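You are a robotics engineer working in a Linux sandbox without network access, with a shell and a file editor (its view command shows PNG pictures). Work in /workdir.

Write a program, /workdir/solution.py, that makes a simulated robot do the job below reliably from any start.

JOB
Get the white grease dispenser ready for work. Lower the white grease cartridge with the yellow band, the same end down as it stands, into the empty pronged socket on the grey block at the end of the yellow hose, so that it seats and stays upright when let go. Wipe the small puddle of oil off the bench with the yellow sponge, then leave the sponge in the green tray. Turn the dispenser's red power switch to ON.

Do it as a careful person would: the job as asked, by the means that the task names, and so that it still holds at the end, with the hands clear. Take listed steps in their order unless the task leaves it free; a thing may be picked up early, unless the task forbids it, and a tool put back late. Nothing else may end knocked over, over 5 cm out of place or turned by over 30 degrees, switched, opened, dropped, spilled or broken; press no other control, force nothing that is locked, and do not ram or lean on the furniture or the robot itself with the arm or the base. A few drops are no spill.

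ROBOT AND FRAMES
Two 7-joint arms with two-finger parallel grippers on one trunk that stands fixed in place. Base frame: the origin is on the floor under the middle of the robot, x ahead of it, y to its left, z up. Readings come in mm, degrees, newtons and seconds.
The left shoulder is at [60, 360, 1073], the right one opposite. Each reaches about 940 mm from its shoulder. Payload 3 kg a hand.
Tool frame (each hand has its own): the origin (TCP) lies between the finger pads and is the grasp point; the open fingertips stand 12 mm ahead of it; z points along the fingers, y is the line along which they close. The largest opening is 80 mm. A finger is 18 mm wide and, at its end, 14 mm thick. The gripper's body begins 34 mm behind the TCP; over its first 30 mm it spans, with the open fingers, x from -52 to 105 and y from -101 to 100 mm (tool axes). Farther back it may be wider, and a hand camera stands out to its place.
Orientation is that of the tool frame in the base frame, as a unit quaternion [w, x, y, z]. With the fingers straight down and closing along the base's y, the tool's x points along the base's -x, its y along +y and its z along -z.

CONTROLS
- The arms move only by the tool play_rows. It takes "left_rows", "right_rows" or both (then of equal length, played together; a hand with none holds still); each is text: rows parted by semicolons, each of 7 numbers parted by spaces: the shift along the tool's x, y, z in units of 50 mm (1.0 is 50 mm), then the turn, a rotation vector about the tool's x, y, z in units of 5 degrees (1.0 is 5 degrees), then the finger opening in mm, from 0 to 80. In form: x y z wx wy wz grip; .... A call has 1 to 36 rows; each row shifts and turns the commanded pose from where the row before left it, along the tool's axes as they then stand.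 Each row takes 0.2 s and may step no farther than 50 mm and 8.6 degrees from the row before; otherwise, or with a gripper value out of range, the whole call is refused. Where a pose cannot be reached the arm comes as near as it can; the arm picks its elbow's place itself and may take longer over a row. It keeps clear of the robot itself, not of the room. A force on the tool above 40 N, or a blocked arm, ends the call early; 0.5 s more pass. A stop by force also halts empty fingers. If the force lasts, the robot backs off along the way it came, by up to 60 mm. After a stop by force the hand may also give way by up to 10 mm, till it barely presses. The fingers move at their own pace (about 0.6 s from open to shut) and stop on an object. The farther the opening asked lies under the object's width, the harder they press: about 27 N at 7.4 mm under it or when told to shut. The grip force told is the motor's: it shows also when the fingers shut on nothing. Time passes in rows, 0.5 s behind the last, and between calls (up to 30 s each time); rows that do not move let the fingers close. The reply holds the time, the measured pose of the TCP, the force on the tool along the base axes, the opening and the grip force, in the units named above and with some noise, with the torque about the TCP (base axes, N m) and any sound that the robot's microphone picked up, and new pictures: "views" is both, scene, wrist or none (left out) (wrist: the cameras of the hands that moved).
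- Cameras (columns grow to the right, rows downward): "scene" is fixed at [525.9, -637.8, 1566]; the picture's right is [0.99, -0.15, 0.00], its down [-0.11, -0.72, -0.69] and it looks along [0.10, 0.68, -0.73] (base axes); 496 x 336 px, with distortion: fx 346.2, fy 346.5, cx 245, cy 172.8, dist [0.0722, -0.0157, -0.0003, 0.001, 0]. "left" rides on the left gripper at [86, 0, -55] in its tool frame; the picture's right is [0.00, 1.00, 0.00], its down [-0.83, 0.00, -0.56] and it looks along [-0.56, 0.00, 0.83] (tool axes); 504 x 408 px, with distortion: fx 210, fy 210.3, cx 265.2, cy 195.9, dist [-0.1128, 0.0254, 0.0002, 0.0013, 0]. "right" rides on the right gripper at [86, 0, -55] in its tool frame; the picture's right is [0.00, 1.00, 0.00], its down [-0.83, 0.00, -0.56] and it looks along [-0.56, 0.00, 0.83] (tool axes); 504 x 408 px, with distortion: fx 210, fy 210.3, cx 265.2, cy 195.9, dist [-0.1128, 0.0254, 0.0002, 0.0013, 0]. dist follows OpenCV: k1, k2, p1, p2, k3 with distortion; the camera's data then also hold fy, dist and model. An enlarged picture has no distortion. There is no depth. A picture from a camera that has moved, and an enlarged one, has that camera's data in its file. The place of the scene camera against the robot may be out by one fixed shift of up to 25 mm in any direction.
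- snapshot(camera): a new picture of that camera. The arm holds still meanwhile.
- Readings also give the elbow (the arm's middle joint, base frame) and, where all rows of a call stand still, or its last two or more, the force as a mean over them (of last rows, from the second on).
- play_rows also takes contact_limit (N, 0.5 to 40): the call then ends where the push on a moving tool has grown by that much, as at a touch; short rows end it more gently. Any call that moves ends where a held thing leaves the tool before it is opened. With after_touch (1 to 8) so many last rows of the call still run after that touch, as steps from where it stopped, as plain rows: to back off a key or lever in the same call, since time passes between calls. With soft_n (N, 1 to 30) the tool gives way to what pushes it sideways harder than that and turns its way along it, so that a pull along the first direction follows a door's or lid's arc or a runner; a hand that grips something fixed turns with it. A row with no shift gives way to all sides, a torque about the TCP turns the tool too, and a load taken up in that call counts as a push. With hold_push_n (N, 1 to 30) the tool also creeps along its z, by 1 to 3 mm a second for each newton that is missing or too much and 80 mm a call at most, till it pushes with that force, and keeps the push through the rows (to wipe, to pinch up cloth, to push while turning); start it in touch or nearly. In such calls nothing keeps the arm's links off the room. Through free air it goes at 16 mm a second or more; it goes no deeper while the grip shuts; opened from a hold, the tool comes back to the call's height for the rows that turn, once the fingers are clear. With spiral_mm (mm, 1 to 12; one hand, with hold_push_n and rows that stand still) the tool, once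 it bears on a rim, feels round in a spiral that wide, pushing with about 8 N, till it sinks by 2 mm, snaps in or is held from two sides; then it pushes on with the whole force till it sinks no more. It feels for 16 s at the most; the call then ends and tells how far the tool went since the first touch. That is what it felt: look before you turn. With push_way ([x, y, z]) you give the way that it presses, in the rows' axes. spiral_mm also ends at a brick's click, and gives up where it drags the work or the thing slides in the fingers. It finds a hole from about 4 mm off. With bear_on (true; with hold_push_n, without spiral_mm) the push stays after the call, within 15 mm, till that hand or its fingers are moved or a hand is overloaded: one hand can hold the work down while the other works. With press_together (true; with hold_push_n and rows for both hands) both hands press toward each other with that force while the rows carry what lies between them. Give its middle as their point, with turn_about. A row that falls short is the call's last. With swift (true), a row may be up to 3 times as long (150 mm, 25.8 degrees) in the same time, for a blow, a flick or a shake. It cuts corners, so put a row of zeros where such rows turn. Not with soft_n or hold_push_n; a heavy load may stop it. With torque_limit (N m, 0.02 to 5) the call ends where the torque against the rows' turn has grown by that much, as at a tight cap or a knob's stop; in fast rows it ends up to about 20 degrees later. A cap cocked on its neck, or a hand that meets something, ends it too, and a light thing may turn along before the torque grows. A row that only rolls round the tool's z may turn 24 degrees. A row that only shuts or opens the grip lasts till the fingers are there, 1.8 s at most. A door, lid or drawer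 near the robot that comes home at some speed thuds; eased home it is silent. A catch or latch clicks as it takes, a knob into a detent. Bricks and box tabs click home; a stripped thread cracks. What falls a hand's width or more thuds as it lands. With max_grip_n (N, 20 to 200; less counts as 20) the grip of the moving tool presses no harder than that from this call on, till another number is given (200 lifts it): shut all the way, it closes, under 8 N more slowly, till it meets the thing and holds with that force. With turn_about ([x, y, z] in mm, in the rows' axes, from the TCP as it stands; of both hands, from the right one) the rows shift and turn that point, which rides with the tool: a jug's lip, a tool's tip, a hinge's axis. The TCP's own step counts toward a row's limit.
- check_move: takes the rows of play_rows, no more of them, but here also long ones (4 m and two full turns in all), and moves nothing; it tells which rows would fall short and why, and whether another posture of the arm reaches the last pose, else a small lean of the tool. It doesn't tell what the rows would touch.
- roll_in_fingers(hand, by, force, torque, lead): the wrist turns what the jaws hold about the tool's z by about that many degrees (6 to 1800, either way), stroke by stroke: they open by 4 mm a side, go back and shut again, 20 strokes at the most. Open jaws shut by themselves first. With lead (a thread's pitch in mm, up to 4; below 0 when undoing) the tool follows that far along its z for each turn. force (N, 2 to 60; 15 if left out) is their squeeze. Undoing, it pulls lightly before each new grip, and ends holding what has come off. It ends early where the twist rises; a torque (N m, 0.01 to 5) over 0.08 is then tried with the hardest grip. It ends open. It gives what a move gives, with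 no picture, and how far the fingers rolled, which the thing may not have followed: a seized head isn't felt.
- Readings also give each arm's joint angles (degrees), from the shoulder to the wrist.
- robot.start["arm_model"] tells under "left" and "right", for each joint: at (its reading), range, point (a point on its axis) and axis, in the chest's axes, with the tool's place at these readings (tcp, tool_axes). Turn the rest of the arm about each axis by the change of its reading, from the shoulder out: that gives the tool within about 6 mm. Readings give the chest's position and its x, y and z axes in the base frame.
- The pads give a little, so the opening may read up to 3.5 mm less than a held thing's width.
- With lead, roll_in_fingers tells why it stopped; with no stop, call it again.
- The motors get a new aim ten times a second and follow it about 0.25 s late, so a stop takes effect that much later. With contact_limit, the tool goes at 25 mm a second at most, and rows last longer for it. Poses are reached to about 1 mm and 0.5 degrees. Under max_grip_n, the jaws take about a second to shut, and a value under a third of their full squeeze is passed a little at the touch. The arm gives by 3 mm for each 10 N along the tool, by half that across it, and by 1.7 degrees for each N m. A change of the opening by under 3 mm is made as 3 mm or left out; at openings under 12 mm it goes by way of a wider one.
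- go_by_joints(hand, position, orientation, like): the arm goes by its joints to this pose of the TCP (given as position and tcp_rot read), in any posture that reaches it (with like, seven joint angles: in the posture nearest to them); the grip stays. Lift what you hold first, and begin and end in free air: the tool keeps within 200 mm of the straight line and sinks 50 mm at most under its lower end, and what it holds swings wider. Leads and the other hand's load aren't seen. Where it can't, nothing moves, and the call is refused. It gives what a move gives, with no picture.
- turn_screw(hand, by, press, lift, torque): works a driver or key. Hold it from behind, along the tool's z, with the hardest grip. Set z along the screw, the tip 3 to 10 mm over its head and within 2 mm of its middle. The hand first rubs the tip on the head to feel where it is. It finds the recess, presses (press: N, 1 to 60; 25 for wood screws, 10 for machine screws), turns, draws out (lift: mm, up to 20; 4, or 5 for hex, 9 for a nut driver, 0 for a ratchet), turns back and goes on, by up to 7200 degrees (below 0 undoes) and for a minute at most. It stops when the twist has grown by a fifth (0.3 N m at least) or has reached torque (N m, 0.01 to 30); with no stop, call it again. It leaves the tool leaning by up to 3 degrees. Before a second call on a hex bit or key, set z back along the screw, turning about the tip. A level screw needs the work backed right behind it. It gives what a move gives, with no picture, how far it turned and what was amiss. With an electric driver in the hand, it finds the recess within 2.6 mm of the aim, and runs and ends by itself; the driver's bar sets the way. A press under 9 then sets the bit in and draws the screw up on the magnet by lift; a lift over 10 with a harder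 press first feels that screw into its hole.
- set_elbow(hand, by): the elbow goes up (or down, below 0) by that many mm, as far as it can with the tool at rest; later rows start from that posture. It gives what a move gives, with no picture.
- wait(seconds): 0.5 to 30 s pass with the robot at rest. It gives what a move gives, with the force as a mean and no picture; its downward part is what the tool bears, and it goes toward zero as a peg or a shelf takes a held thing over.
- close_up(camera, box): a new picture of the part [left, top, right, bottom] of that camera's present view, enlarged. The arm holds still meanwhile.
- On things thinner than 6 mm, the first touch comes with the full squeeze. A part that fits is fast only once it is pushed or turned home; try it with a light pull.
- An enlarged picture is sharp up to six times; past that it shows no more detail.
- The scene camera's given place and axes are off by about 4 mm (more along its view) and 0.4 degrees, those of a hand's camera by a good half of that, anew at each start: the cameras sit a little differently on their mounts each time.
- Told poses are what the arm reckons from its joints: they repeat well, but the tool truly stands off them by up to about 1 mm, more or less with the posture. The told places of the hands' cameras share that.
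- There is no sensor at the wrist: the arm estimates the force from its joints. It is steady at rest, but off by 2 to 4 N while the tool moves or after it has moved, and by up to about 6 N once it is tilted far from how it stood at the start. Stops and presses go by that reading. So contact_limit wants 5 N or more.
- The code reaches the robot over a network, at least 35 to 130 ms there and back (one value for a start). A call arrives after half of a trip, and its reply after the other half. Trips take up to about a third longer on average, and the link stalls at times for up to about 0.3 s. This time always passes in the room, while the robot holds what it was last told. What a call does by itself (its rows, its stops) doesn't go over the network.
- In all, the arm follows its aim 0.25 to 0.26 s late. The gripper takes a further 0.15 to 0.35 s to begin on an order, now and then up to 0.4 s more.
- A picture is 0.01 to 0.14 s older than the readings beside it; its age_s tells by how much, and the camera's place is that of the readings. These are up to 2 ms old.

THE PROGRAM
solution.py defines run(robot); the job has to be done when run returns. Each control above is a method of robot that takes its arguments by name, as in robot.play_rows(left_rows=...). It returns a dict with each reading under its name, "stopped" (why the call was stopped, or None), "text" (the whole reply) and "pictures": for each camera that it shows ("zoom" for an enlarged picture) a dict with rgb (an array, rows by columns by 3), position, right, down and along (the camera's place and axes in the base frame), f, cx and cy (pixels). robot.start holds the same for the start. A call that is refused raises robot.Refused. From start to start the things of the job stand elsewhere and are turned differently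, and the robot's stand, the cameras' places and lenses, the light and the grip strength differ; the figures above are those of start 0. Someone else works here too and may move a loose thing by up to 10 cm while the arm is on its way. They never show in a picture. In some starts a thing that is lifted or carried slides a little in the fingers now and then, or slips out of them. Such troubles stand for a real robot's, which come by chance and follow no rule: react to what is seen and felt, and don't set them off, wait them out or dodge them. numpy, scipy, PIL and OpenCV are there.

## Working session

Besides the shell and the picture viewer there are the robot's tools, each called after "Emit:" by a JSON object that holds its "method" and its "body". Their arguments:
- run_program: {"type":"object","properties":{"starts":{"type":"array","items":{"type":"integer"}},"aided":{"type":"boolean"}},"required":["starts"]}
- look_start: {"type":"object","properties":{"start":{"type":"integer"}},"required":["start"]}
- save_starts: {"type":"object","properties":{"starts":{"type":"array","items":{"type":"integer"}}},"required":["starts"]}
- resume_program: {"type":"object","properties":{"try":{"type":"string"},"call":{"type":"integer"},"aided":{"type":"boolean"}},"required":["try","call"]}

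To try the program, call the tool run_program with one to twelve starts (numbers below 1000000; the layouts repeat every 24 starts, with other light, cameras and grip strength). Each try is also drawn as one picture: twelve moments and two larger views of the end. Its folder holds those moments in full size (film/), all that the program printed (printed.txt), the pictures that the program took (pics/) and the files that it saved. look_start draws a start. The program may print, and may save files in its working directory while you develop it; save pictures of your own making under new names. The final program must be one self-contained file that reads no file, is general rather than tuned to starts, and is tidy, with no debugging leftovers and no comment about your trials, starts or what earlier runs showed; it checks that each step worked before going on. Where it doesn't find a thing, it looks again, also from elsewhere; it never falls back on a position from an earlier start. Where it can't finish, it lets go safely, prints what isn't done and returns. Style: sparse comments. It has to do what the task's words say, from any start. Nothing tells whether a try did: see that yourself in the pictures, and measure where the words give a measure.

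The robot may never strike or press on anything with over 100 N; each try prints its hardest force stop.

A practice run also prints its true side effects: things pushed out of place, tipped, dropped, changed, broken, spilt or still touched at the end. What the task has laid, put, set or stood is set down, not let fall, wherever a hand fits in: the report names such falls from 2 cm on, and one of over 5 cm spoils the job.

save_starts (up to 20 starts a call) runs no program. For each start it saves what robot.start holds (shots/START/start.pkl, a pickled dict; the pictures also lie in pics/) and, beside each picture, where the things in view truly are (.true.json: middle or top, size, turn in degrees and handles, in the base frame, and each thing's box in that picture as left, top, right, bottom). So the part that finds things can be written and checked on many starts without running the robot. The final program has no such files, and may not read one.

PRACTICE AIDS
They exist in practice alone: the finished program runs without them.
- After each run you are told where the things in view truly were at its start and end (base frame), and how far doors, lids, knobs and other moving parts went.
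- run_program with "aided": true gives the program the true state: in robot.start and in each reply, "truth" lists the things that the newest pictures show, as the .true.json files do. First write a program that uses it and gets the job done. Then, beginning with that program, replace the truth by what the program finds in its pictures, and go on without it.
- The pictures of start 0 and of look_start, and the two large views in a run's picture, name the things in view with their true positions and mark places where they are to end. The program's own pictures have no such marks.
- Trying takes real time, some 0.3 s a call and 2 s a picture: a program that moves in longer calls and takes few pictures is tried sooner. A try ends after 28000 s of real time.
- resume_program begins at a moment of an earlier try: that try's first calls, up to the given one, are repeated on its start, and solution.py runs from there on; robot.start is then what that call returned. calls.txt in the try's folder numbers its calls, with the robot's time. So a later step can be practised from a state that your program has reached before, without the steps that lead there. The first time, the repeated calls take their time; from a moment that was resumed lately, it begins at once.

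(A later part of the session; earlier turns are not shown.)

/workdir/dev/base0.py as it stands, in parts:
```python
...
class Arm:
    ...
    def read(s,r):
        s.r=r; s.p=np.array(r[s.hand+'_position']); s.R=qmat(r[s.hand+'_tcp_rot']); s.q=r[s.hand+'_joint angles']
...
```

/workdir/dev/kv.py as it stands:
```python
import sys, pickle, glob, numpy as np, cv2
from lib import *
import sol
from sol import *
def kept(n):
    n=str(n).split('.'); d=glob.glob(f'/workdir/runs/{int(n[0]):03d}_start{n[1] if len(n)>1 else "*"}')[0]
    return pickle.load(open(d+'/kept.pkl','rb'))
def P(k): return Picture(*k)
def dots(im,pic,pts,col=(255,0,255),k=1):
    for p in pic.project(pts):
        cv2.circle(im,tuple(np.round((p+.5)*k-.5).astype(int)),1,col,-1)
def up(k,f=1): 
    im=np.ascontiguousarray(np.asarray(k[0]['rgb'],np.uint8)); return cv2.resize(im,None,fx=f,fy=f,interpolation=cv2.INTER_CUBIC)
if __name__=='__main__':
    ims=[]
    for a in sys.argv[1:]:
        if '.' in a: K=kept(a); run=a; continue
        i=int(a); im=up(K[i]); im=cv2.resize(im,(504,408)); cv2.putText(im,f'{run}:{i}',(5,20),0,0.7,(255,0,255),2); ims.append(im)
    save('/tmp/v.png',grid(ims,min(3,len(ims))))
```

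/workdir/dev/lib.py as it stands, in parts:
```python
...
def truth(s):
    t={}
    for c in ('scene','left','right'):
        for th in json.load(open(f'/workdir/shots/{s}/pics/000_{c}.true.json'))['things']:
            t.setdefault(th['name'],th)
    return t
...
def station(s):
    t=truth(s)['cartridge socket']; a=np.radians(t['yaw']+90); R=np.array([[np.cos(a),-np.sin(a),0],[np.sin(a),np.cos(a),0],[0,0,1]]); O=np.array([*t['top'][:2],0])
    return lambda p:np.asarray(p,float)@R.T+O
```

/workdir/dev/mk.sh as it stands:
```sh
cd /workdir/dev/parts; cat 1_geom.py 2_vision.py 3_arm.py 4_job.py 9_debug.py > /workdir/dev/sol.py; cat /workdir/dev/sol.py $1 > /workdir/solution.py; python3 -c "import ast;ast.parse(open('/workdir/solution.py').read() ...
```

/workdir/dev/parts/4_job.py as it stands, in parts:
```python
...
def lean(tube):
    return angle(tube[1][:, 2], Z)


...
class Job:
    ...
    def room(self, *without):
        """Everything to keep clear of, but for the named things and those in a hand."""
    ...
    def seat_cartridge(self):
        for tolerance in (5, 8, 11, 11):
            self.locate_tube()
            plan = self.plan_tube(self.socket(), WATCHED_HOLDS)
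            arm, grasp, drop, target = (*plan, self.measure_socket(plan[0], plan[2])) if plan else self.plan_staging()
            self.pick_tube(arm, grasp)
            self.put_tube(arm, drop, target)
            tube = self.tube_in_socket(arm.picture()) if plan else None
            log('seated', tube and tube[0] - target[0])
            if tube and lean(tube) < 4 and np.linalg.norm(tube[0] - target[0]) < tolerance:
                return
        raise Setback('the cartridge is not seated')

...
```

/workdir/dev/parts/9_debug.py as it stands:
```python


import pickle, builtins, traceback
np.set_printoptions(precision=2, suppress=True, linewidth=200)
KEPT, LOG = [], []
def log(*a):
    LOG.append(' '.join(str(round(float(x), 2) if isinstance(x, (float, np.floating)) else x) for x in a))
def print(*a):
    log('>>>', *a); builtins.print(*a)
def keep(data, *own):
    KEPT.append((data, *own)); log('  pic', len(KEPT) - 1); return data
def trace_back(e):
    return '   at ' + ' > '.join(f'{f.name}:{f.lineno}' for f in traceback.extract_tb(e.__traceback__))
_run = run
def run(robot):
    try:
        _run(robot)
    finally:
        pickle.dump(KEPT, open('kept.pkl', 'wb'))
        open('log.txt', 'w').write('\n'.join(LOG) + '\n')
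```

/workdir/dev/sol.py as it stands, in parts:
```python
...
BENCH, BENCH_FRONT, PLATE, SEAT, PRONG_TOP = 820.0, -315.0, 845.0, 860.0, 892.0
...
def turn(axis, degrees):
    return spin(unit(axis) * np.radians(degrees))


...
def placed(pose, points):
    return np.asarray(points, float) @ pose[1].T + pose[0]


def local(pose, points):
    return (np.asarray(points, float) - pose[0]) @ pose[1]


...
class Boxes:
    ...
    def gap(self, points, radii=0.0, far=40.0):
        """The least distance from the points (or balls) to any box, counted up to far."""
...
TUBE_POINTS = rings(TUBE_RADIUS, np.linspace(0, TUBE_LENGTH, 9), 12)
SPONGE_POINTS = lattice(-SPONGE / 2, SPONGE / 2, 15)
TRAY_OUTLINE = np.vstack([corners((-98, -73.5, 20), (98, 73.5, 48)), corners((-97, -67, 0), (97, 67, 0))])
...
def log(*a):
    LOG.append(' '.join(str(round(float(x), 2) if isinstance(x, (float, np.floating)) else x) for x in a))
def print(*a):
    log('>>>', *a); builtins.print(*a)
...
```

```bash
cd /workdir/dev; cat > mv.py <<'E'
import sys,glob,re,numpy as np,builtins
from lib import truth
for n in sys.argv[1:]:
  for d in sorted(glob.glob(f'/workdir/runs/{int(n):03d}_start*'),key=lambda d:int(d.split('start')[1])):
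    s=int(d.split('start')[1]); t=truth(s%24)
    try: L=open(d+'/log.txt').read().split('\n')
    except: continue
    out=f'{s}'
    for what,name in (('cartridge','grease cartridge'),('sponge','sponge'),('tray','parts tray')):
        f=[l for l in L if l.startswith('found '+what)]
        if not f: continue
        ds=[np.linalg.norm(np.array([float(x) for x in re.findall(r'-?\d+\.?\d*',l)][:2])-t[name]['centre'][:2]) for l in f]
        out+=f' {what} '+str([round(x) for x in (ds if what=="tray" else ds[:1])])
    print(out,[l for l in L if l.startswith('>>>') and 'Done' not in l])
E
python3 mv.py 9 10 11 14
```

```text
1 cartridge [2] sponge [2] tray [3, 2] ['>>> stow_sponge: the tray is nowhere to be seen']
2 cartridge [2] sponge [1] tray [4, 4] []
3 cartridge [3] sponge [4] tray [4, 5] []
4 cartridge [0] sponge [0] tray [2, 3] []
5 cartridge [2] sponge [2] tray [2, 3] []
6 cartridge [4] sponge [3] tray [6, 6] []
7 cartridge [1] sponge [1] tray [2, 2] []
8 cartridge [2] sponge [3] tray [6, 2] []
9 cartridge [5] sponge [4] tray [1, 2] []
10 cartridge [1] sponge [2] tray [1, 1] []
11 cartridge [1] sponge [2] tray [3, 2] []
12 cartridge [5] sponge [4] tray [3, 3] []
13 cartridge [1] sponge [2] tray [3, 1] ['>>> seat_cartridge: the cartridge slipped out of the fingers', '>>> stow_sponge: the tray is nowhere to be seen']
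14 cartridge [1] sponge [1] tray [3, 3] ['>>> wipe_oil: the tray is nowhere to be seen', '>>> stow_sponge: the tray is nowhere to be seen', '>>> stow_sponge: the tray is nowhere to be seen', '>>> stow_sponge: the sponge is nowhere to be seen', '>>> stow_sponge: the tray is nowhere to be seen', '>>> stow_sponge: the tray is nowhere to be seen', '>>> stow_sponge: the tray is nowhere to be seen', '>>> Not done: leaving the sponge in the tray, switching the power on']
15 cartridge [2] sponge [3] tray [2, 2, 2, 2, 2, 2] ['>>> stow_sponge: the tray is nowhere to be seen', '>>> stow_sponge: the sponge is nowhere to be seen', '>>> stow_sponge: the sponge is nowhere to be seen', '>>> stow_sponge: the sponge is nowhere to be seen', '>>> stow_sponge: the sponge is nowhere to be seen', '>>> stow_sponge: the sponge is nowhere to be seen', '>>> Not done: leaving the sponge in the tray, switching the power on']
16 cartridge [4] sponge [3] tray [2, 2, 2, 2, 2, 4, 3] ['>>> stow_sponge: the fingers closed to 7 mm, which is not the sponge', '>>> stow_sponge: the fingers closed to 7 mm, which is not the sponge', '>>> stow_sponge: the fingers closed to 7 mm, which is not the sponge', '>>> stow_sponge: the fingers closed to 7 mm, which is not the sponge', '>>> stow_sponge: the sponge does not go down']
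17 cartridge [2] sponge [2] tray [4, 5] []
18 cartridge [3] sponge [3] tray [4, 3] []
20 cartridge [4] sponge [2] tray [1, 2] []
21 cartridge [2] sponge [2] tray [2, 2, 2, 2, 2, 2] ['>>> seat_cartridge: the cartridge slipped out of the fingers', '>>> stow_sponge: the tray is nowhere to be seen', '>>> stow_sponge: the sponge is nowhere to be seen', '>>> stow_sponge: the sponge is nowhere to be seen', '>>> stow_sponge: the sponge is nowhere to be seen', '>>> stow_sponge: the sponge is nowhere to be seen', '>>> stow_sponge: the sponge is nowhere to be seen', '>>> Not done: leaving the sponge in the tray, switching the power on']
14 cartridge [1] sponge [1] tray [1, 1] []
16 cartridge [5] sponge [3] tray [2, 2] []
19 cartridge [1] sponge [1] tray [1, 1] ['>>> seat_cartridge: the cartridge slipped out of the fingers', '>>> seat_cartridge: the cartridge slipped out of the fingers']
21 cartridge [3] sponge [2] tray [1, 2] []
100 cartridge [2] sponge [2] tray [3, 4] []
101 cartridge [4] sponge [4] tray [4, 4] []
102 cartridge [1] sponge [3] tray [1, 1] []
103 cartridge [3] sponge [2] tray [5, 2] []
104 cartridge [4] sponge [1] tray [4, 0] []
105 cartridge [2] sponge [1] tray [2, 2] []
106 cartridge [2] sponge [3] tray [1, 1] []
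107 cartridge [2] sponge [1] tray [1, 2] []
108 cartridge [1] sponge [1] tray [2, 2] []
109 cartridge [3] sponge [2] tray [1, 1] []
110 cartridge [3] sponge [4] tray [5, 5] []
111 cartridge [4] sponge [3] tray [4, 3] []
```

```bash
cd /workdir/dev; python3 - <<'E'
p='parts/4_job.py'; s=open(p).read()
old="""            if tube and lean(tube) < 4 and np.linalg.norm(tube[0] - target[0]) < tolerance:
                return
"""
new="""            if tube and lean(tube) < 4:
                x, y, z = tube[0] - target[0]
                if np.hypot(x, y) < tolerance and z < 7:
                    return
"""
assert old in s; s=s.replace(old,new)
open(p,'w').write(s)
E
cat > parts/xc.py <<'E'

_search = Job.search
SEEN = collections.Counter()
def search(self, what, *a, **k):
    found = _search(self, what, *a, **k)
    SEEN[what] += 1
    if SEEN[what] == 1:
        rng = np.random.default_rng(int(abs(self.robot.start['left_position'][0] * 10) + len(what) + self.robot.start['pictures']['scene']['rgb'].astype(int).sum()))
        for _ in range(200):
            by = turn(Z, rng.uniform(0, 360)) @ X * rng.uniform(25, 100)
            fake = (found[0] + by, (turn(Z, rng.uniform(-30, 30)) if what != 'cartridge' else np.eye(3)) @ found[1])
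            pts = placed(fake, {'cartridge': TUBE_POINTS, 'sponge': SPONGE_POINTS, 'tray': TRAY_OUTLINE}[what])
            if self.room(what).gap(pts) > 12 and local(self.station, pts)[:, 0].min() > BENCH_FRONT:
                print('FAKE', what, local((np.zeros(3), self.station[1]), by).round())
                return fake
    return found
Job.search = search
E
sh mk.sh xc.py
```

```text
(no output)
```

Emit:
{"method": "run_program", "body": {"starts": [112,113,114,115,116,117]}}

```text
start 112: the program ran to its end; ended at 242 s after 147 calls; force stops 0; side effects: none; picture: runs/015_start112/film.png
truly, at the start (base frame, mm): grease cartridge middle [913.0, 270.0, 882.0], turned -5.0 degrees; cartridge socket top [940.0, 115.0, 860.0], turned -90.0 degrees; sponge middle [720.0, 230.0, 835.0]; parts tray middle [753.0, -268.0, 845.0], turned -81.0 degrees; grease dispenser power switch middle [845.0, -206.0, 905.0], turned to 0.0 degrees (shut 0.0, open 90.0); grease dispenser dose button middle [851.0, -294.0, 905.0], slid to -0.0 (shut 0.0, open 2.0)
truly, at the end (base frame, mm): grease cartridge middle [941.0, 115.0, 922.0], turned -9.0 degrees; cartridge socket top [940.0, 115.0, 860.0], turned -90.0 degrees; sponge middle [749.0, -270.0, 840.0]; parts tray middle [753.0, -268.0, 845.0], turned -81.0 degrees; grease dispenser power switch middle [845.0, -206.0, 905.0], turned to 90.0 degrees (shut 0.0, open 90.0)
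truly, parts that move: grease dispenser power switch turns from 0 (shut) to 90 (open) degrees: 0 at the start, 0 to 90 on the way, 90 at the end; grease dispenser dose button slides from 0 (shut) to 2 (open) mm: -0 at the start, -0 to -0 on the way, -0 at the end; solder pot power switch turns from 0 (shut) to 90 (open) degrees: 0 at the start, 0 to 0 on the way, 0 at the end; grease dispenser grease nozzle slides from 0 (shut) to 77 (open) mm: -0 at the start, -0 to -0 on the way, -0 at the end; coil bench right drawer slides from 0 (shut) to 336 (open) mm: 0 at the start, 0 to 0 on the way, 0 at the end; staking press left button slides from 0 (shut) to 2 (open) mm: -0 at the start, -0 to -0 on the way, -0 at the end
FAKE cartridge [20. 42.  0.]
seat_cartridge: the cartridge has moved
seat_cartridge: the cartridge slipped out of the fingers
FAKE tray [-33. -34.   0.]
FAKE sponge [-0. 88.  0.]
wipe_oil: the sponge has moved
Done.

start 113: the program ran to its end; ended at 209 s after 128 calls; force stops 0; side effects: none; picture: runs/015_start113/film.png
truly, at the start (base frame, mm): grease cartridge middle [716.0, 277.0, 882.0], turned 25.0 degrees; cartridge socket top [890.0, 65.0, 860.0], turned -90.0 degrees; sponge middle [670.0, 180.0, 835.0]; parts tray middle [681.0, -204.0, 845.0], turned 35.0 degrees; grease dispenser power switch middle [795.0, -256.0, 905.0], turned to 0.0 degrees (shut 0.0, open 90.0); grease dispenser grease nozzle middle [890.0, -80.0, 1025.0], slid to -0.0 (shut 0.0, open 77.0); solder pot power switch middle [795.0, 470.0, 905.0], turned to 0.0 degrees (shut 0.0, open 90.0); grease dispenser dose button middle [801.0, -344.0, 905.0], slid to -0.0 (shut 0.0, open 2.0)
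truly, at the end (base frame, mm): grease cartridge middle [888.0, 65.0, 922.0], turned 5.0 degrees; cartridge socket top [890.0, 65.0, 860.0], turned -90.0 degrees; sponge middle [682.0, -208.0, 840.0]; parts tray middle [681.0, -204.0, 845.0], turned 35.0 degrees; grease dispenser power switch middle [795.0, -256.0, 905.0], turned to 90.0 degrees (shut 0.0, open 90.0)
truly, parts that move: grease dispenser power switch turns from 0 (shut) to 90 (open) degrees: 0 at the start, 0 to 90 on the way, 90 at the end; grease dispenser grease nozzle slides from 0 (shut) to 77 (open) mm: -0 at the start, -0 to -0 on the way, -0 at the end; solder pot power switch turns from 0 (shut) to 90 (open) degrees: 0 at the start, 0 to 0 on the way, 0 at the end; grease dispenser dose button slides from 0 (shut) to 2 (open) mm: -0 at the start, -0 to -0 on the way, -0 at the end; coil bench right drawer slides from 0 (shut) to 336 (open) mm: 0 at the start, 0 to 0 on the way, 0 at the end
FAKE cartridge [ -2. -29.   0.]
seat_cartridge: the cartridge has moved
FAKE sponge [73. 30.  0.]
wipe_oil: the sponge has moved
Done.

start 114: the program ran to its end; ended at 236 s after 144 calls; force stops 0; side effects: none; picture: runs/015_start114/film.png
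truly, at the start (base frame, mm): grease cartridge middle [758.0, 367.0, 882.0], turned -122.0 degrees; cartridge socket top [890.0, 115.0, 860.0], turned -90.0 degrees; sponge middle [670.0, 230.0, 835.0]; parts tray middle [666.0, -154.0, 845.0], turned 119.0 degrees; grease dispenser power switch middle [795.0, -206.0, 905.0], turned to 0.0 degrees (shut 0.0, open 90.0); grease dispenser dose button middle [801.0, -294.0, 905.0], slid to -0.0 (shut 0.0, open 2.0); grease dispenser grease nozzle middle [890.0, -30.0, 1025.0], slid to -0.0 (shut 0.0, open 77.0); coil bench right drawer middle [709.0, -170.0, 721.0], slid to 0.0 (shut 0.0, open 336.0); solder pot power switch middle [795.0, 520.0, 905.0], turned to 0.0 degrees (shut 0.0, open 90.0)
truly, at the end (base frame, mm): grease cartridge middle [893.0, 118.0, 922.0], turned -150.0 degrees; cartridge socket top [890.0, 115.0, 860.0], turned -90.0 degrees; sponge middle [668.0, -154.0, 840.0]; parts tray middle [666.0, -154.0, 845.0], turned 119.0 degrees; grease dispenser power switch middle [795.0, -206.0, 905.0], turned to 90.0 degrees (shut 0.0, open 90.0)
truly, parts that move: grease dispenser power switch turns from 0 (shut) to 90 (open) degrees: 0 at the start, 0 to 90 on the way, 90 at the end; grease dispenser dose button slides from 0 (shut) to 2 (open) mm: -0 at the start, -0 to -0 on the way, -0 at the end; grease dispenser grease nozzle slides from 0 (shut) to 77 (open) mm: -0 at the start, -0 to -0 on the way, -0 at the end; coil bench right drawer slides from 0 (shut) to 336 (open) mm: 0 at the start, 0 to 0 on the way, 0 at the end; solder pot power switch turns from 0 (shut) to 90 (open) degrees: 0 at the start, 0 to 0 on the way, 0 at the end; staking press left button slides from 0 (shut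) to 2 (open) mm: -0 at the start, -0 to -0 on the way, -0 at the end
FAKE cartridge [-21.  37.   0.]
seat_cartridge: the cartridge has moved
FAKE tray [  4. -82.   0.]
FAKE sponge [55. 64.  0.]
wipe_oil: the sponge has moved
wipe_oil: the sponge does not lie flat on the bench
Done.

start 115: the program ran to its end; ended at 253 s after 139 calls; force stops 0; side effects: none; picture: runs/015_start115/film.png
truly, at the start (base frame, mm): grease cartridge middle [718.0, 289.0, 882.0], turned 75.0 degrees; cartridge socket top [890.0, 15.0, 860.0], turned -90.0 degrees; sponge middle [670.0, 130.0, 835.0]; parts tray middle [652.0, -272.0, 845.0], turned -65.0 degrees; grease dispenser power switch middle [795.0, -306.0, 905.0], turned to 0.0 degrees (shut 0.0, open 90.0); grease dispenser dose button middle [801.0, -394.0, 905.0], slid to -0.0 (shut 0.0, open 2.0); solder pot power switch middle [795.0, 420.0, 905.0], turned to 0.0 degrees (shut 0.0, open 90.0); grease dispenser grease nozzle middle [890.0, -130.0, 1025.0], slid to -0.0 (shut 0.0, open 77.0)
truly, at the end (base frame, mm): grease cartridge middle [894.0, 15.0, 922.0], turned 65.0 degrees; cartridge socket top [890.0, 15.0, 860.0], turned -90.0 degrees; sponge middle [651.0, -272.0, 840.0]; parts tray middle [652.0, -272.0, 845.0], turned -64.0 degrees; grease dispenser power switch middle [795.0, -306.0, 905.0], turned to 90.0 degrees (shut 0.0, open 90.0)
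truly, parts that move: grease dispenser power switch turns from 0 (shut) to 90 (open) degrees: 0 at the start, 0 to 90 on the way, 90 at the end; grease dispenser dose button slides from 0 (shut) to 2 (open) mm: -0 at the start, -0 to -0 on the way, -0 at the end; solder pot power switch turns from 0 (shut) to 90 (open) degrees: 0 at the start, 0 to 0 on the way, 0 at the end; grease dispenser grease nozzle slides from 0 (shut) to 77 (open) mm: -0 at the start, -0 to -0 on the way, -0 at the end; coil bench right drawer slides from 0 (shut) to 336 (open) mm: 0 at the start, 0 to 0 on the way, 0 at the end; staking press left button slides from 0 (shut) to 2 (open) mm: -0 at the start, -0 to -0 on the way, -0 at the end
FAKE cartridge [-46.  72.   0.]
seat_cartridge: the cartridge has moved
FAKE tray [ 25. -79.   0.]
FAKE sponge [37. 63.  0.]
wipe_oil: the sponge has moved
wipe_oil: out of reach
wipe_oil: out of reach
Done.

start 116: the program ran to its end; ended at 214 s after 131 calls; force stops 0; side effects: none; picture: runs/015_start116/film.png
truly, at the start (base frame, mm): grease cartridge middle [776.0, 401.0, 882.0], turned 106.0 degrees; cartridge socket top [890.0, 115.0, 860.0], turned -90.0 degrees; sponge middle [670.0, 230.0, 835.0]; parts tray middle [695.0, -246.0, 845.0], turned 118.0 degrees; grease dispenser power switch middle [795.0, -206.0, 905.0], turned to 0.0 degrees (shut 0.0, open 90.0); grease dispenser dose button middle [801.0, -294.0, 905.0], slid to -0.0 (shut 0.0, open 2.0); grease dispenser grease nozzle middle [890.0, -30.0, 1025.0], slid to -0.0 (shut 0.0, open 77.0); coil bench right drawer middle [709.0, -170.0, 721.0], slid to 0.0 (shut 0.0, open 336.0); crimped cable lead middle [670.0, 768.0, 827.0], turned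 -90.0 degrees
truly, at the end (base frame, mm): grease cartridge middle [888.0, 116.0, 922.0], turned 56.0 degrees; cartridge socket top [890.0, 115.0, 860.0], turned -90.0 degrees; sponge middle [699.0, -217.0, 840.0]; parts tray middle [695.0, -246.0, 845.0], turned 118.0 degrees; grease dispenser power switch middle [795.0, -206.0, 905.0], turned to 90.0 degrees (shut 0.0, open 90.0)
truly, parts that move: grease dispenser power switch turns from 0 (shut) to 90 (open) degrees: 0 at the start, 0 to 90 on the way, 90 at the end; grease dispenser dose button slides from 0 (shut) to 2 (open) mm: -0 at the start, -0 to -0 on the way, -0 at the end; grease dispenser grease nozzle slides from 0 (shut) to 77 (open) mm: -0 at the start, -0 to -0 on the way, -0 at the end; coil bench right drawer slides from 0 (shut) to 336 (open) mm: 0 at the start, 0 to 0 on the way, 0 at the end; solder pot power switch turns from 0 (shut) to 90 (open) degrees: 0 at the start, 0 to 0 on the way, 0 at the end; staking press left button slides from 0 (shut) to 2 (open) mm: -0 at the start, -0 to -0 on the way, -0 at the end
FAKE cartridge [ 21. -58.   0.]
seat_cartridge: the cartridge has moved
FAKE tray [ 7. 34.  0.]
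FAKE sponge [ -8. -27.   0.]
wipe_oil: the sponge has moved
Done.

start 117: the program ran to its end; ended at 196 s after 115 calls; force stops 0; side effects: none; picture: runs/015_start117/film.png
truly, at the start (base frame, mm): grease cartridge middle [935.0, 377.0, 882.0], turned 153.0 degrees; cartridge socket top [890.0, 115.0, 860.0], turned -90.0 degrees; sponge middle [670.0, 230.0, 835.0]; parts tray middle [656.0, -100.0, 845.0], turned -8.0 degrees; grease dispenser power switch middle [795.0, -206.0, 905.0], turned to 0.0 degrees (shut 0.0, open 90.0); grease dispenser dose button middle [801.0, -294.0, 905.0], slid to -0.0 (shut 0.0, open 2.0); grease dispenser grease nozzle middle [890.0, -30.0, 1025.0], slid to -0.0 (shut 0.0, open 77.0); coil bench right drawer middle [709.0, -170.0, 721.0], slid to 0.0 (shut 0.0, open 336.0); solder pot power switch middle [795.0, 520.0, 905.0], turned to 0.0 degrees (shut 0.0, open 90.0); staking press left button middle [781.0, -650.0, 925.0], slid to -0.0 (shut 0.0, open 2.0)
truly, at the end (base frame, mm): grease cartridge middle [891.0, 113.0, 922.0], turned 83.0 degrees; cartridge socket top [890.0, 115.0, 860.0], turned -90.0 degrees; sponge middle [659.0, -100.0, 840.0]; parts tray middle [656.0, -100.0, 845.0], turned -8.0 degrees; grease dispenser power switch middle [795.0, -206.0, 905.0], turned to 90.0 degrees (shut 0.0, open 90.0)
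truly, parts that move: grease dispenser power switch turns from 0 (shut) to 90 (open) degrees: 0 at the start, 0 to 90 on the way, 90 at the end; grease dispenser dose button slides from 0 (shut) to 2 (open) mm: -0 at the start, -0 to -0 on the way, -0 at the end; grease dispenser grease nozzle slides from 0 (shut) to 77 (open) mm: -0 at the start, -0 to -0 on the way, -0 at the end; coil bench right drawer slides from 0 (shut) to 336 (open) mm: 0 at the start, 0 to 0 on the way, 0 at the end; solder pot power switch turns from 0 (shut) to 90 (open) degrees: 0 at the start, 0 to 0 on the way, 0 at the end; staking press left button slides from 0 (shut) to 2 (open) mm: -0 at the start, -0 to -0 on the way, -0 at the end
FAKE cartridge [-99.   7.   0.]
seat_cartridge: the cartridge has moved
FAKE tray [ 23. -15.   0.]
FAKE sponge [10. 69.  0.]
wipe_oil: the sponge has moved
Done.
```

```bash
cd /workdir; grep -n -A32 'FAKE tray' runs/015_start114/log.txt | cut -c1-200 | tail -22; grep -n -B6 -A8 'not lie flat' runs/015_start114/log.txt | cut -c1-200;  echo; grep -n -B8 -A3 'out of reach' runs/015_start115/log.txt | cut -c1-200; echo; grep -n -B8 -A12 'slipped' runs/015_start112/log.txt | cut -c1-200; cd dev; python3 sm.py 15
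```

```text
71-  pic 19
72-closing in [670.06 230.96 835.  ] [-52.58 -63.26   0.  ] 1.54
73->>> wipe_oil: the sponge has moved
74-   at attempt:1576 > wipe_oil:1433 > sponge_to:1357 > pick_sponge:1315
75-left play 6 {'contact_limit': 10} at [722.7 293.8 982.5] err [0.13 0.05 0.2 ] w 76.3 F [-0.4, -1.4, -0.5] t 64.8  
76-left play 13 {} at [ 400.   410.5 1163.4] err [0.14 0.28 0.4 ] w 76.3 F [0.8, -3.2, -0.7] t 68.0  
77-right play 9 {} at [ 628.8 -244.9 1048.9] err [ 1.77 -0.38 -1.93] w 80.0 F [-1.7, -0.2, 1.1] t 70.4  
78-right play 1 {} at [ 627.2 -244.7 1051.6] err [ 0.17 -0.18  0.77] w 80.0 F [-0.3, -1.2, -0.2] t 71.1  
79-  pic 20
80-right play 3 {} at [ 624.  -167.5 1050.7] err [-0.44  0.13 -0.13] w 80.0 F [-0.3, 0.8, -0.8] t 72.5  
81-  pic 21
82-found tray [ 665.76 -154.04  820.  ] [-223.42 -269.05  820.  ] 118.08 [0. 0. 1.]
83-right play 10 {} at [ 400.6 -409.7 1162.8] err [ 0.46  0.08 -0.2 ] w 80.0 F [-1.4, 0.4, 0.5] t 76.0  
84-left play 9 {} at [ 627.1  240.8 1063. ] err [-0.85  0.92 -2.83] w 76.3 F [0.5, -1.3, 2.1] t 79.3  
85-left play 1 {} at [ 627.6  238.7 1065.5] err [-0.35 -1.18 -0.33] w 76.3 F [1.6, -0.3, 2.2] t 80.8  
86-  pic 22
87-found sponge [667.97 230.96 835.  ] [-221.17  115.94  835.  ] 99.23 [0. 0. 1.]
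88-left fingers 76.0 76.3
89-left play 11 {} at [668.2 231.2 932.2] err [0.23 0.24 0.2 ] w 76.3 F [-1.5, -1.6, 2.6] t 85.0  
90-  pic 23
91-closing in [670.9  232.95 835.  ] [2.92 2.   0.  ] 0.2
92-left play 4 {} at [671.2 233.6 886.7] err [ 0.3   0.65 -0.3 ] w 76.3 F [-0.3, -3.5, 1.4] t 86.5  
95-left play 4 {} at [671.5 232.6 842.7] err [ 0.52 -0.61  0.7 ] w 76.3 F [-1.9, -2.5, 1.1] t 88.0  
96-left fingers 0 13.3
97-left play 5 {} at [670.6 232.3 913. ] err [-0.4   0.52 -2.  ] w 12.9 F [-1.2, -1.2, -0.2] t 92.8  
98-left play 8 {} at [653.1  66.7 900.7] err [ 0.66  0.64 -1.3 ] w 12.8 F [-1.7, -0.7, 1.1] t 95.3  
99-left play 17 {'contact_limit': 5} at [653.   65.8 856.6] err [ 0.56 -0.26 21.6 ] w 7.5 F [0.4, -2.4, 3.5] t 98.7 stopped in row 14 (left hand): touch asked; the  
100-left play 6 {'contact_limit': 5} at [652.9  65.5 856.1] err [ 0.46 -0.56 21.1 ] w 7.5 F [0.6, -1.5, 6.1] t 99.8 stopped in row 3 (left hand): touch asked; the c 
101:>>> wipe_oil: the sponge does not lie flat on the bench
102-   at attempt:1576 > wipe_oil:1435 > wipe:1401
103-left play 9 {} at [678.9 234.8 909.2] err [-0.24 -0.22 -2.8 ] w 7.3 F [-0.7, -0.4, 1.0] t 102.6  
104-left play 1 {} at [678.6 234.9 912.7] err [-0.54 -0.12  0.7 ] w 7.3 F [-1.0, -1.0, 1.5] t 103.4  
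105-left play 20 {'contact_limit': 5} at [679.  235.  857.2] err [-0.14 -0.02 22.2 ] w 7.3 F [-1.7, -0.5, 4.7] t 107.3 stopped in row 17 (left hand): touch asked; the  
106-left play 6 {'contact_limit': 5} at [679.8 235.4 856.1] err [ 0.66  0.38 21.1 ] w 7.3 F [-2.3, -2.1, 7.2] t 108.5 stopped in row 3 (left hand): touch asked; the c 
107-left fingers 76.0 75.8
108-left play 10 {} at [678.6 235.4 929. ] err [-1.55  0.72 -3.2 ] w 75.8 F [-1.2, -3.4, -0.3] t 114.7  
109-left play 1 {} at [680.4 234.6 932.3] err [ 0.25 -0.08  0.1 ] w 75.8 F [-0.8, -2.3, 0.1] t 115.4  

84-found sponge [668.53 128.57 835.  ] [-220.21  114.9   835.  ] 100.2 [0. 0. 1.]
85-left play 11 {} at [ 397.7  409.  1161.5] err [-2.4 -1.  -1.6] w 75.6 F [0.1, -1.0, -1.2] t 92.1  
86-left play 1 {} at [ 400.7  410.7 1162.4] err [ 0.6  0.7 -0.7] w 75.6 F [-0.1, -0.8, -1.3] t 92.9  
87-right fingers 76.0 76.0
88-right play 30 {} at [667.8 129.5 934.3] err [-0.73  0.93  2.3 ] w 76.0 F [-0.5, 0.4, 0.0] t 102.5  
89-right play 1 {} at [668.7 128.6 931.8] err [ 0.17  0.03 -0.2 ] w 76.0 F [0.5, 0.0, -0.4] t 103.2  
90-  pic 23
91-closing in [669.3  136.13 835.  ] [0.77 7.56 0.  ] 1.22
92:>>> wipe_oil: out of reach
93-   at attempt:1576 > wipe_oil:1433 > sponge_to:1357 > pick_sponge:1316 > glide:824 > solve:810
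94-right play 5 {'contact_limit': 10} at [668.7 128.4 981.7] err [ 0.14 -0.19 -0.1 ] w 76.0 F [-0.2, 0.6, 0.1] t 106.0  
95-right play 14 {} at [ 600.6 -279.3 1049.4] err [-2.28 -0.11 -1.43] w 76.0 F [-0.8, 0.0, -1.4] t 109.5  
--
100-left play 11 {} at [ 628.8  149.6 1067. ] err [-0.1  -1.38  1.17] w 75.6 F [0.7, -2.1, -1.3] t 115.6  
101-  pic 25
102-found sponge [668.53 129.13 835.  ] [-220.22  115.46  835.  ] 100.28 [0. 0. 1.]
103-left play 11 {} at [ 400.   411.1 1163.4] err [-0.1  1.1  0.3] w 75.6 F [0.7, -0.8, -1.4] t 119.5  
104-right fingers 76.0 76.0
105-right play 30 {} at [669.9 128.  931.3] err [ 1.37 -1.13 -0.7 ] w 76.0 F [0.5, -0.8, -1.5] t 127.8  
106-  pic 26
107-closing in [669.07 136.22 835.  ] [0.54 7.1  0.  ] 1.31
108:>>> wipe_oil: out of reach
109-   at attempt:1576 > wipe_oil:1433 > sponge_to:1357 > pick_sponge:1316 > glide:824 > solve:810
110-right play 6 {'contact_limit': 10} at [669.5 128.4 980.6] err [-0.45  0.18 -0.7 ] w 76.0 F [0.6, 0.2, -0.5] t 130.6  
111-right play 14 {} at [ 602.5 -279.9 1050.9] err [-0.38 -0.24  0.07] w 76.0 F [0.0, 0.3, -0.5] t 134.0  

36-closing in [913.31 270.57 821.59] [-0.38  0.56  1.59] 0.98
37-left play 4 {} at [913.5 271.  926.3] err [ 0.08  0.78 -1.29] w 60.0 F [-0.1, 1.0, -0.5] t 28.2  
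38-left play 1 {} at [913.5 269.8 929.2] err [ 0.08 -0.42  1.61] w 60.0 F [0.3, 0.8, -1.3] t 29.1  
39-left fingers 0 36.5
40-left play 8 {} at [ 913.4  269.6 1021. ] err [-0.1  -0.3  -0.51] w 36.5 F [-0.2, 0.8, -4.4] t 33.2  
41-  pic 12
42-in hand [ 0.8  -0.19 -0.54] grip [2.51 0.11 1.53] [ 0.01 -0.    1.  ] 0.74
43-left play 8 {} at [ 922.8  219.8 1021.7] err [-19.17 105.59  -0.24] w 0.0 F [-0.6, 0.6, -2.0] t 34.7 stopped in row 3 (left hand): the held thing left the tool; the commanded pose is now the  ['hea
44:>>> seat_cartridge: the cartridge slipped out of the fingers
45-   at attempt:1576 > seat_cartridge:1272 > put_tube:1247 > travel:897 > move:890 > play:875 > check_hold:883
46-left fingers 60.0 60.0
47-left play 6 {'contact_limit': 10} at [ 880.3  229.9 1046.4] err [-0.6  -0.05 -0.58] w 60.0 F [1.2, 0.1, -1.6] t 39.8  
48-left play 7 {} at [ 816.8  279.9 1079.4] err [ 0.29 -0.52  0.48] w 60.0 F [1.7, 0.6, -0.8] t 41.8  
49-  pic 13
50-found cartridge [920.83 255.3  820.  ] [-19.86 140.98 820.  ] 0.0 [0. 0. 1.]
51-plan left grasp [ 0.85 -0.15 -0.5 ] x [-0.49  0.09 -0.87] drop [ 0.81 -0.3  -0.5 ] to [940.79 114.34 860.  ] [0. 0. 1.]
52-left play 6 {} at [897.5 131.7 981.5] err [0.62 1.38 0.39] w 60.0 F [0.0, 0.8, -0.8] t 44.8  
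53-  pic 14
54-  pic 15
55-socket [941.22 114.64   1.36] 0.26
56-left fingers 60.0 60.0
112 foot [[0.79 1.25 0.31]] seated [[1. 1.01 0.01]] oil [[] 11866] trays 3 strokes [33, 33, 25.44] knob ['-44.8', '-11.6', '22.5', '44.8']  [FAKE cartridge [20. 42. 0.], seat_cartridge: the cartridge has moved, seat_cartridge: the cartridge slipped out of the fingers, FAKE tray [-33. -34. 0.], FAKE sponge [-0. 88. 0.], wipe_oil: the sponge has moved, Done.]
113 foot [[-1.52 -0.12 -1.3]] seated [[-1.79 -0.57 -2.51]] oil [[] 11893] trays 3 strokes [33, 33, 26.0] knob ['-44.9', '-11.5', '21.9', '44.6']  [FAKE cartridge [-2. -29. 0.], seat_cartridge: the cartridge has moved, FAKE sponge [73. 30. 0.], wipe_oil: the sponge has moved, Done.]
114 foot [[0.06 0.18 -1.11]] seated [[3.18 2.94 -1.45]] oil [[] 11632] trays 4 strokes [33, 33, 26.52] knob ['-44.6', '-11.4', '21.4', '45.0']  [FAKE cartridge [-21. 37. 0.], seat_cartridge: the cartridge has moved, FAKE tray [4. -82. 0.], FAKE sponge [55. 64. 0.], wipe_oil: the sponge has moved, wipe_oil: the sponge does not lie flat on the bench, Done.]
115 foot [[0.11 0.32 1.64]] seated [[0.78 0.87 0.93]] oil [[] 11632] trays 5 strokes [33, 33, 26.99] knob ['-44.2', '-11.7', '21.0', '44.5']  [FAKE cartridge [-46. 72. 0.], seat_cartridge: the cartridge has moved, FAKE tray [25. -79. 0.], FAKE sponge [37. 63. 0.], wipe_oil: the sponge has moved, wipe_oil: out of reach, wipe_oil: out of reach, Done.]
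116 foot [[-0.56 -0.46 -1.56]] seated [[-0.77 -0.53 -2.59]] oil [[] 11516] trays 3 strokes [33, 33, 26.05] knob ['-45.0', '-11.7', '21.9', '45.0']  [FAKE cartridge [21. -58. 0.], seat_cartridge: the cartridge has moved, FAKE tray [7. 34. 0.], FAKE sponge [-8. -27. 0.], wipe_oil: the sponge has moved, Done.]
117 foot [[-0.35 0.11 -1.59]] seated [[-0.22 -0.33 -2.]] oil [[] 11857] trays 3 strokes [33, 33, 25.72] knob ['-44.6', '-11.2', '22.2', '44.8']  [FAKE cartridge [-99. 7. 0.], seat_cartridge: the cartridge has moved, FAKE tray [23. -15. 0.], FAKE sponge [10. 69. 0.], wipe_oil: the sponge has moved, Done.]
```

```bash
cd /workdir; sed -n 110,135p runs/015_start115/log.txt | cut -c1-160; sed -n 109,135p runs/015_start114/log.txt | cut -c1-170; grep -h 'closing in' runs/01[045]*/log.txt | python3 -c "
import sys,re,numpy as np
T=[];S=[]
for l in sys.stdin:
    g=re.findall(r'\[([^\]]*)\]',l)
    if len(g)<2: continue
    p=np.array(g[0].split(),float); d=np.array(g[1].split(),float)
    (S if abs(p[2]-835)<.01 else T).append(np.linalg.norm(d))
for A in (T,S): print(len(A),np.round(np.sort(A)[-22:],1))
"
```

```text
right play 6 {'contact_limit': 10} at [669.5 128.4 980.6] err [-0.45  0.18 -0.7 ] w 76.0 F [0.6, 0.2, -0.5] t 130.6  
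right play 14 {} at [ 602.5 -279.9 1050.9] err [-0.38 -0.24  0.07] w 76.0 F [0.0, 0.3, -0.5] t 134.0  
  pic 27
found tray [ 645.77 -273.66  820.  ] [-244.3  -287.24  820.  ] 114.36 [0. 0. 1.]
right play 8 {} at [ 401.1 -408.3 1163.2] err [1.  1.7 0.1] w 76.0 F [0.1, -0.2, -0.7] t 137.2  
left play 11 {} at [ 630.4  151.6 1066.6] err [1.74 0.53 0.77] w 75.6 F [0.1, -1.2, 0.5] t 140.0  
  pic 28
found sponge [668.42 128.42 835.  ] [-220.33  114.76  835.  ] 100.03 [0. 0. 1.]
left play 11 {} at [ 400.7  410.3 1162.9] err [ 0.6  0.3 -0.2] w 75.6 F [0.1, -0.9, -0.5] t 144.0  
right fingers 76.0 76.0
right play 19 {} at [670.6 127.3 932.3] err [ 2.18 -1.12  0.3 ] w 76.0 F [-0.6, 0.1, 0.3] t 149.9  
  pic 29
closing in [670.61 124.9  835.  ] [ 2.19 -3.52  0.  ] 1.09
right play 4 {} at [670.7 124.9 887.1] err [ 0.09 -0.    0.1 ] w 76.0 F [-0.2, 0.4, 0.5] t 151.5  
  pic 30
closing in [671.46 125.95 835.  ] [ 3.04 -2.47  0.  ] 1.25
right play 4 {} at [671.4 126.  841.5] err [-0.06  0.05 -0.5 ] w 76.0 F [-0.5, 0.4, 0.3] t 153.1  
right fingers 0 20.1
right play 5 {} at [671.1 126.  911.6] err [ 0.54  0.36 -1.69] w 19.4 F [-0.5, 0.2, -1.6] t 156.7  
right play 8 {} at [653.6 -33.4 902.7] err [-0.25  0.33  0.7 ] w 19.4 F [-1.1, 1.3, 0.3] t 159.3  
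right play 17 {'contact_limit': 5} at [654.  -32.9 844.3] err [0.15 0.83 9.3 ] w 19.4 F [-0.6, 0.2, 1.6] t 163.3 stopped in row 17 (right hand): touch asked; th
right play 3 {'contact_limit': 5} at [654.6 -33.3 842.4] err [0.75 0.43 7.4 ] w 19.8 F [-1.0, 0.5, 3.2] t 164.7 stopped in row 3 (right hand): touch asked; the 
right play 21 {'hold_push_n': 6} at [660.9 -37.4 840.4] err [ 1.68  1.7  -2.  ] w 19.8 F [3.8, 5.4, 4.4] t 169.5  
right play 24 {'hold_push_n': 6} at [653.7 -33.9 840.6] err [-0.15 -0.17  0.2 ] w 19.8 F [4.3, 5.4, 5.5] t 174.9  
right play 5 {} at [651.7 -35.5 897. ] err [-2.16 -1.66 -3.6 ] w 19.4 F [-0.8, -0.6, -0.9] t 176.5  
right play 21 {} at [734.5  27.2 990.8] err [0.43 0.34 1.  ] w 19.4 F [-0.8, 0.3, -1.4] t 181.3  
left play 1 {} at [680.4 234.6 932.3] err [ 0.25 -0.08  0.1 ] w 75.8 F [-0.8, -2.3, 0.1] t 115.4  
left play 5 {'contact_limit': 10} at [680.5 233.8 983.3] err [-0.07 -0.65  1.  ] w 75.8 F [0.2, -1.8, 0.4] t 118.0  
left play 11 {} at [ 401.3  411.4 1162.8] err [ 1.44  1.18 -0.2 ] w 75.8 F [0.2, -2.6, 0.6] t 120.9  
right play 10 {} at [ 625.4 -166.8 1050.6] err [ 0.39  1.08 -0.23] w 80.0 F [-0.6, -0.8, 0.7] t 123.6  
  pic 25
found tray [ 665.1  -154.32  820.  ] [-224.08 -269.33  820.  ] 118.19 [0. 0. 1.]
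right play 10 {} at [ 399.8 -411.  1163.3] err [-0.34 -1.22  0.3 ] w 80.0 F [-0.7, -0.9, -1.5] t 126.3  
left play 9 {} at [ 636.   246.5 1076.8] err [-0.34  1.9  -0.13] w 75.8 F [-1.3, -2.5, 1.8] t 129.4  
  pic 26
found sponge [676.79 237.24 835.  ] [-212.35  122.23  835.  ] 149.9 [0. 0. 1.]
left fingers 76.0 75.8
left play 5 {} at [676.5 237.4 932.4] err [-0.29  0.16  0.4 ] w 75.8 F [-0.6, -2.5, 1.3] t 133.1  
  pic 27
closing in [677.3  238.59 835.  ] [0.51 1.34 0.  ] 0.3
left play 4 {} at [676.8 238.6 887.3] err [-0.5   0.01  0.3 ] w 75.8 F [-0.5, -3.7, 4.0] t 134.6  
  pic 28
closing in [677.3  238.62 835.  ] [0.5  1.37 0.  ] 0.12
left play 4 {} at [677.1 238.9 841.9] err [-0.2   0.28 -0.1 ] w 75.8 F [-0.2, -0.6, 0.4] t 136.0  
left fingers 0 13.7
left play 5 {} at [677.5 238.9 912.9] err [-0.74  0.26 -1.7 ] w 13.3 F [-0.7, -1.0, 0.2] t 140.4  
left play 8 {} at [652.3  65.8 900.6] err [-0.14 -0.26 -1.4 ] w 13.2 F [0.6, -0.7, 1.1] t 142.9  
left play 17 {'contact_limit': 5} at [652.1  65.9 849. ] err [-0.34 -0.16 14.  ] w 13.3 F [-1.3, -1.0, 3.1] t 146.6 stopped in row 15 (left hand): touch asked; the  
left play 4 {'contact_limit': 5} at [652.2  66.2 846.6] err [-0.24  0.14 11.6 ] w 13.3 F [-2.1, -1.1, 4.9] t 147.9 stopped in row 4 (left hand): touch asked; the c 
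left play 21 {'hold_push_n': 6} at [660.3  64.8 845.4] err [ 2.91  3.69 -1.2 ] w 13.3 F [5.1, 2.8, 5.9] t 152.6  
left play 24 {'hold_push_n': 6} at [652.2  65.8 845.4] err [-0.24 -0.26  0.  ] w 13.3 F [5.8, 2.8, 6.1] t 158.0  
left play 5 {} at [649.3  62.6 902.6] err [-2.74 -3.13 -2.8 ] w 13.2 F [-1.3, -1.0, -0.2] t 159.5  
left play 6 {} at [737.1  96.  989.6] err [ 0.76  0.42 -0.2 ] w 13.2 F [0.0, -0.3, -0.1] t 161.4  
82 [ 4.7  4.7  4.8  4.9  5.1  5.5  5.6  5.6  5.7  5.7  5.8  5.8  5.9  6.
  6.   6.3  6.4  6.5  6.5 30.4 42.2 42.6]
102 [ 3.5  3.5  3.5  3.5  3.8  3.9  4.   4.1  4.1  4.7  5.   5.2  5.3  5.5
  7.1  7.6 28.6 69.7 73.  77.8 82.3 86.6]
```

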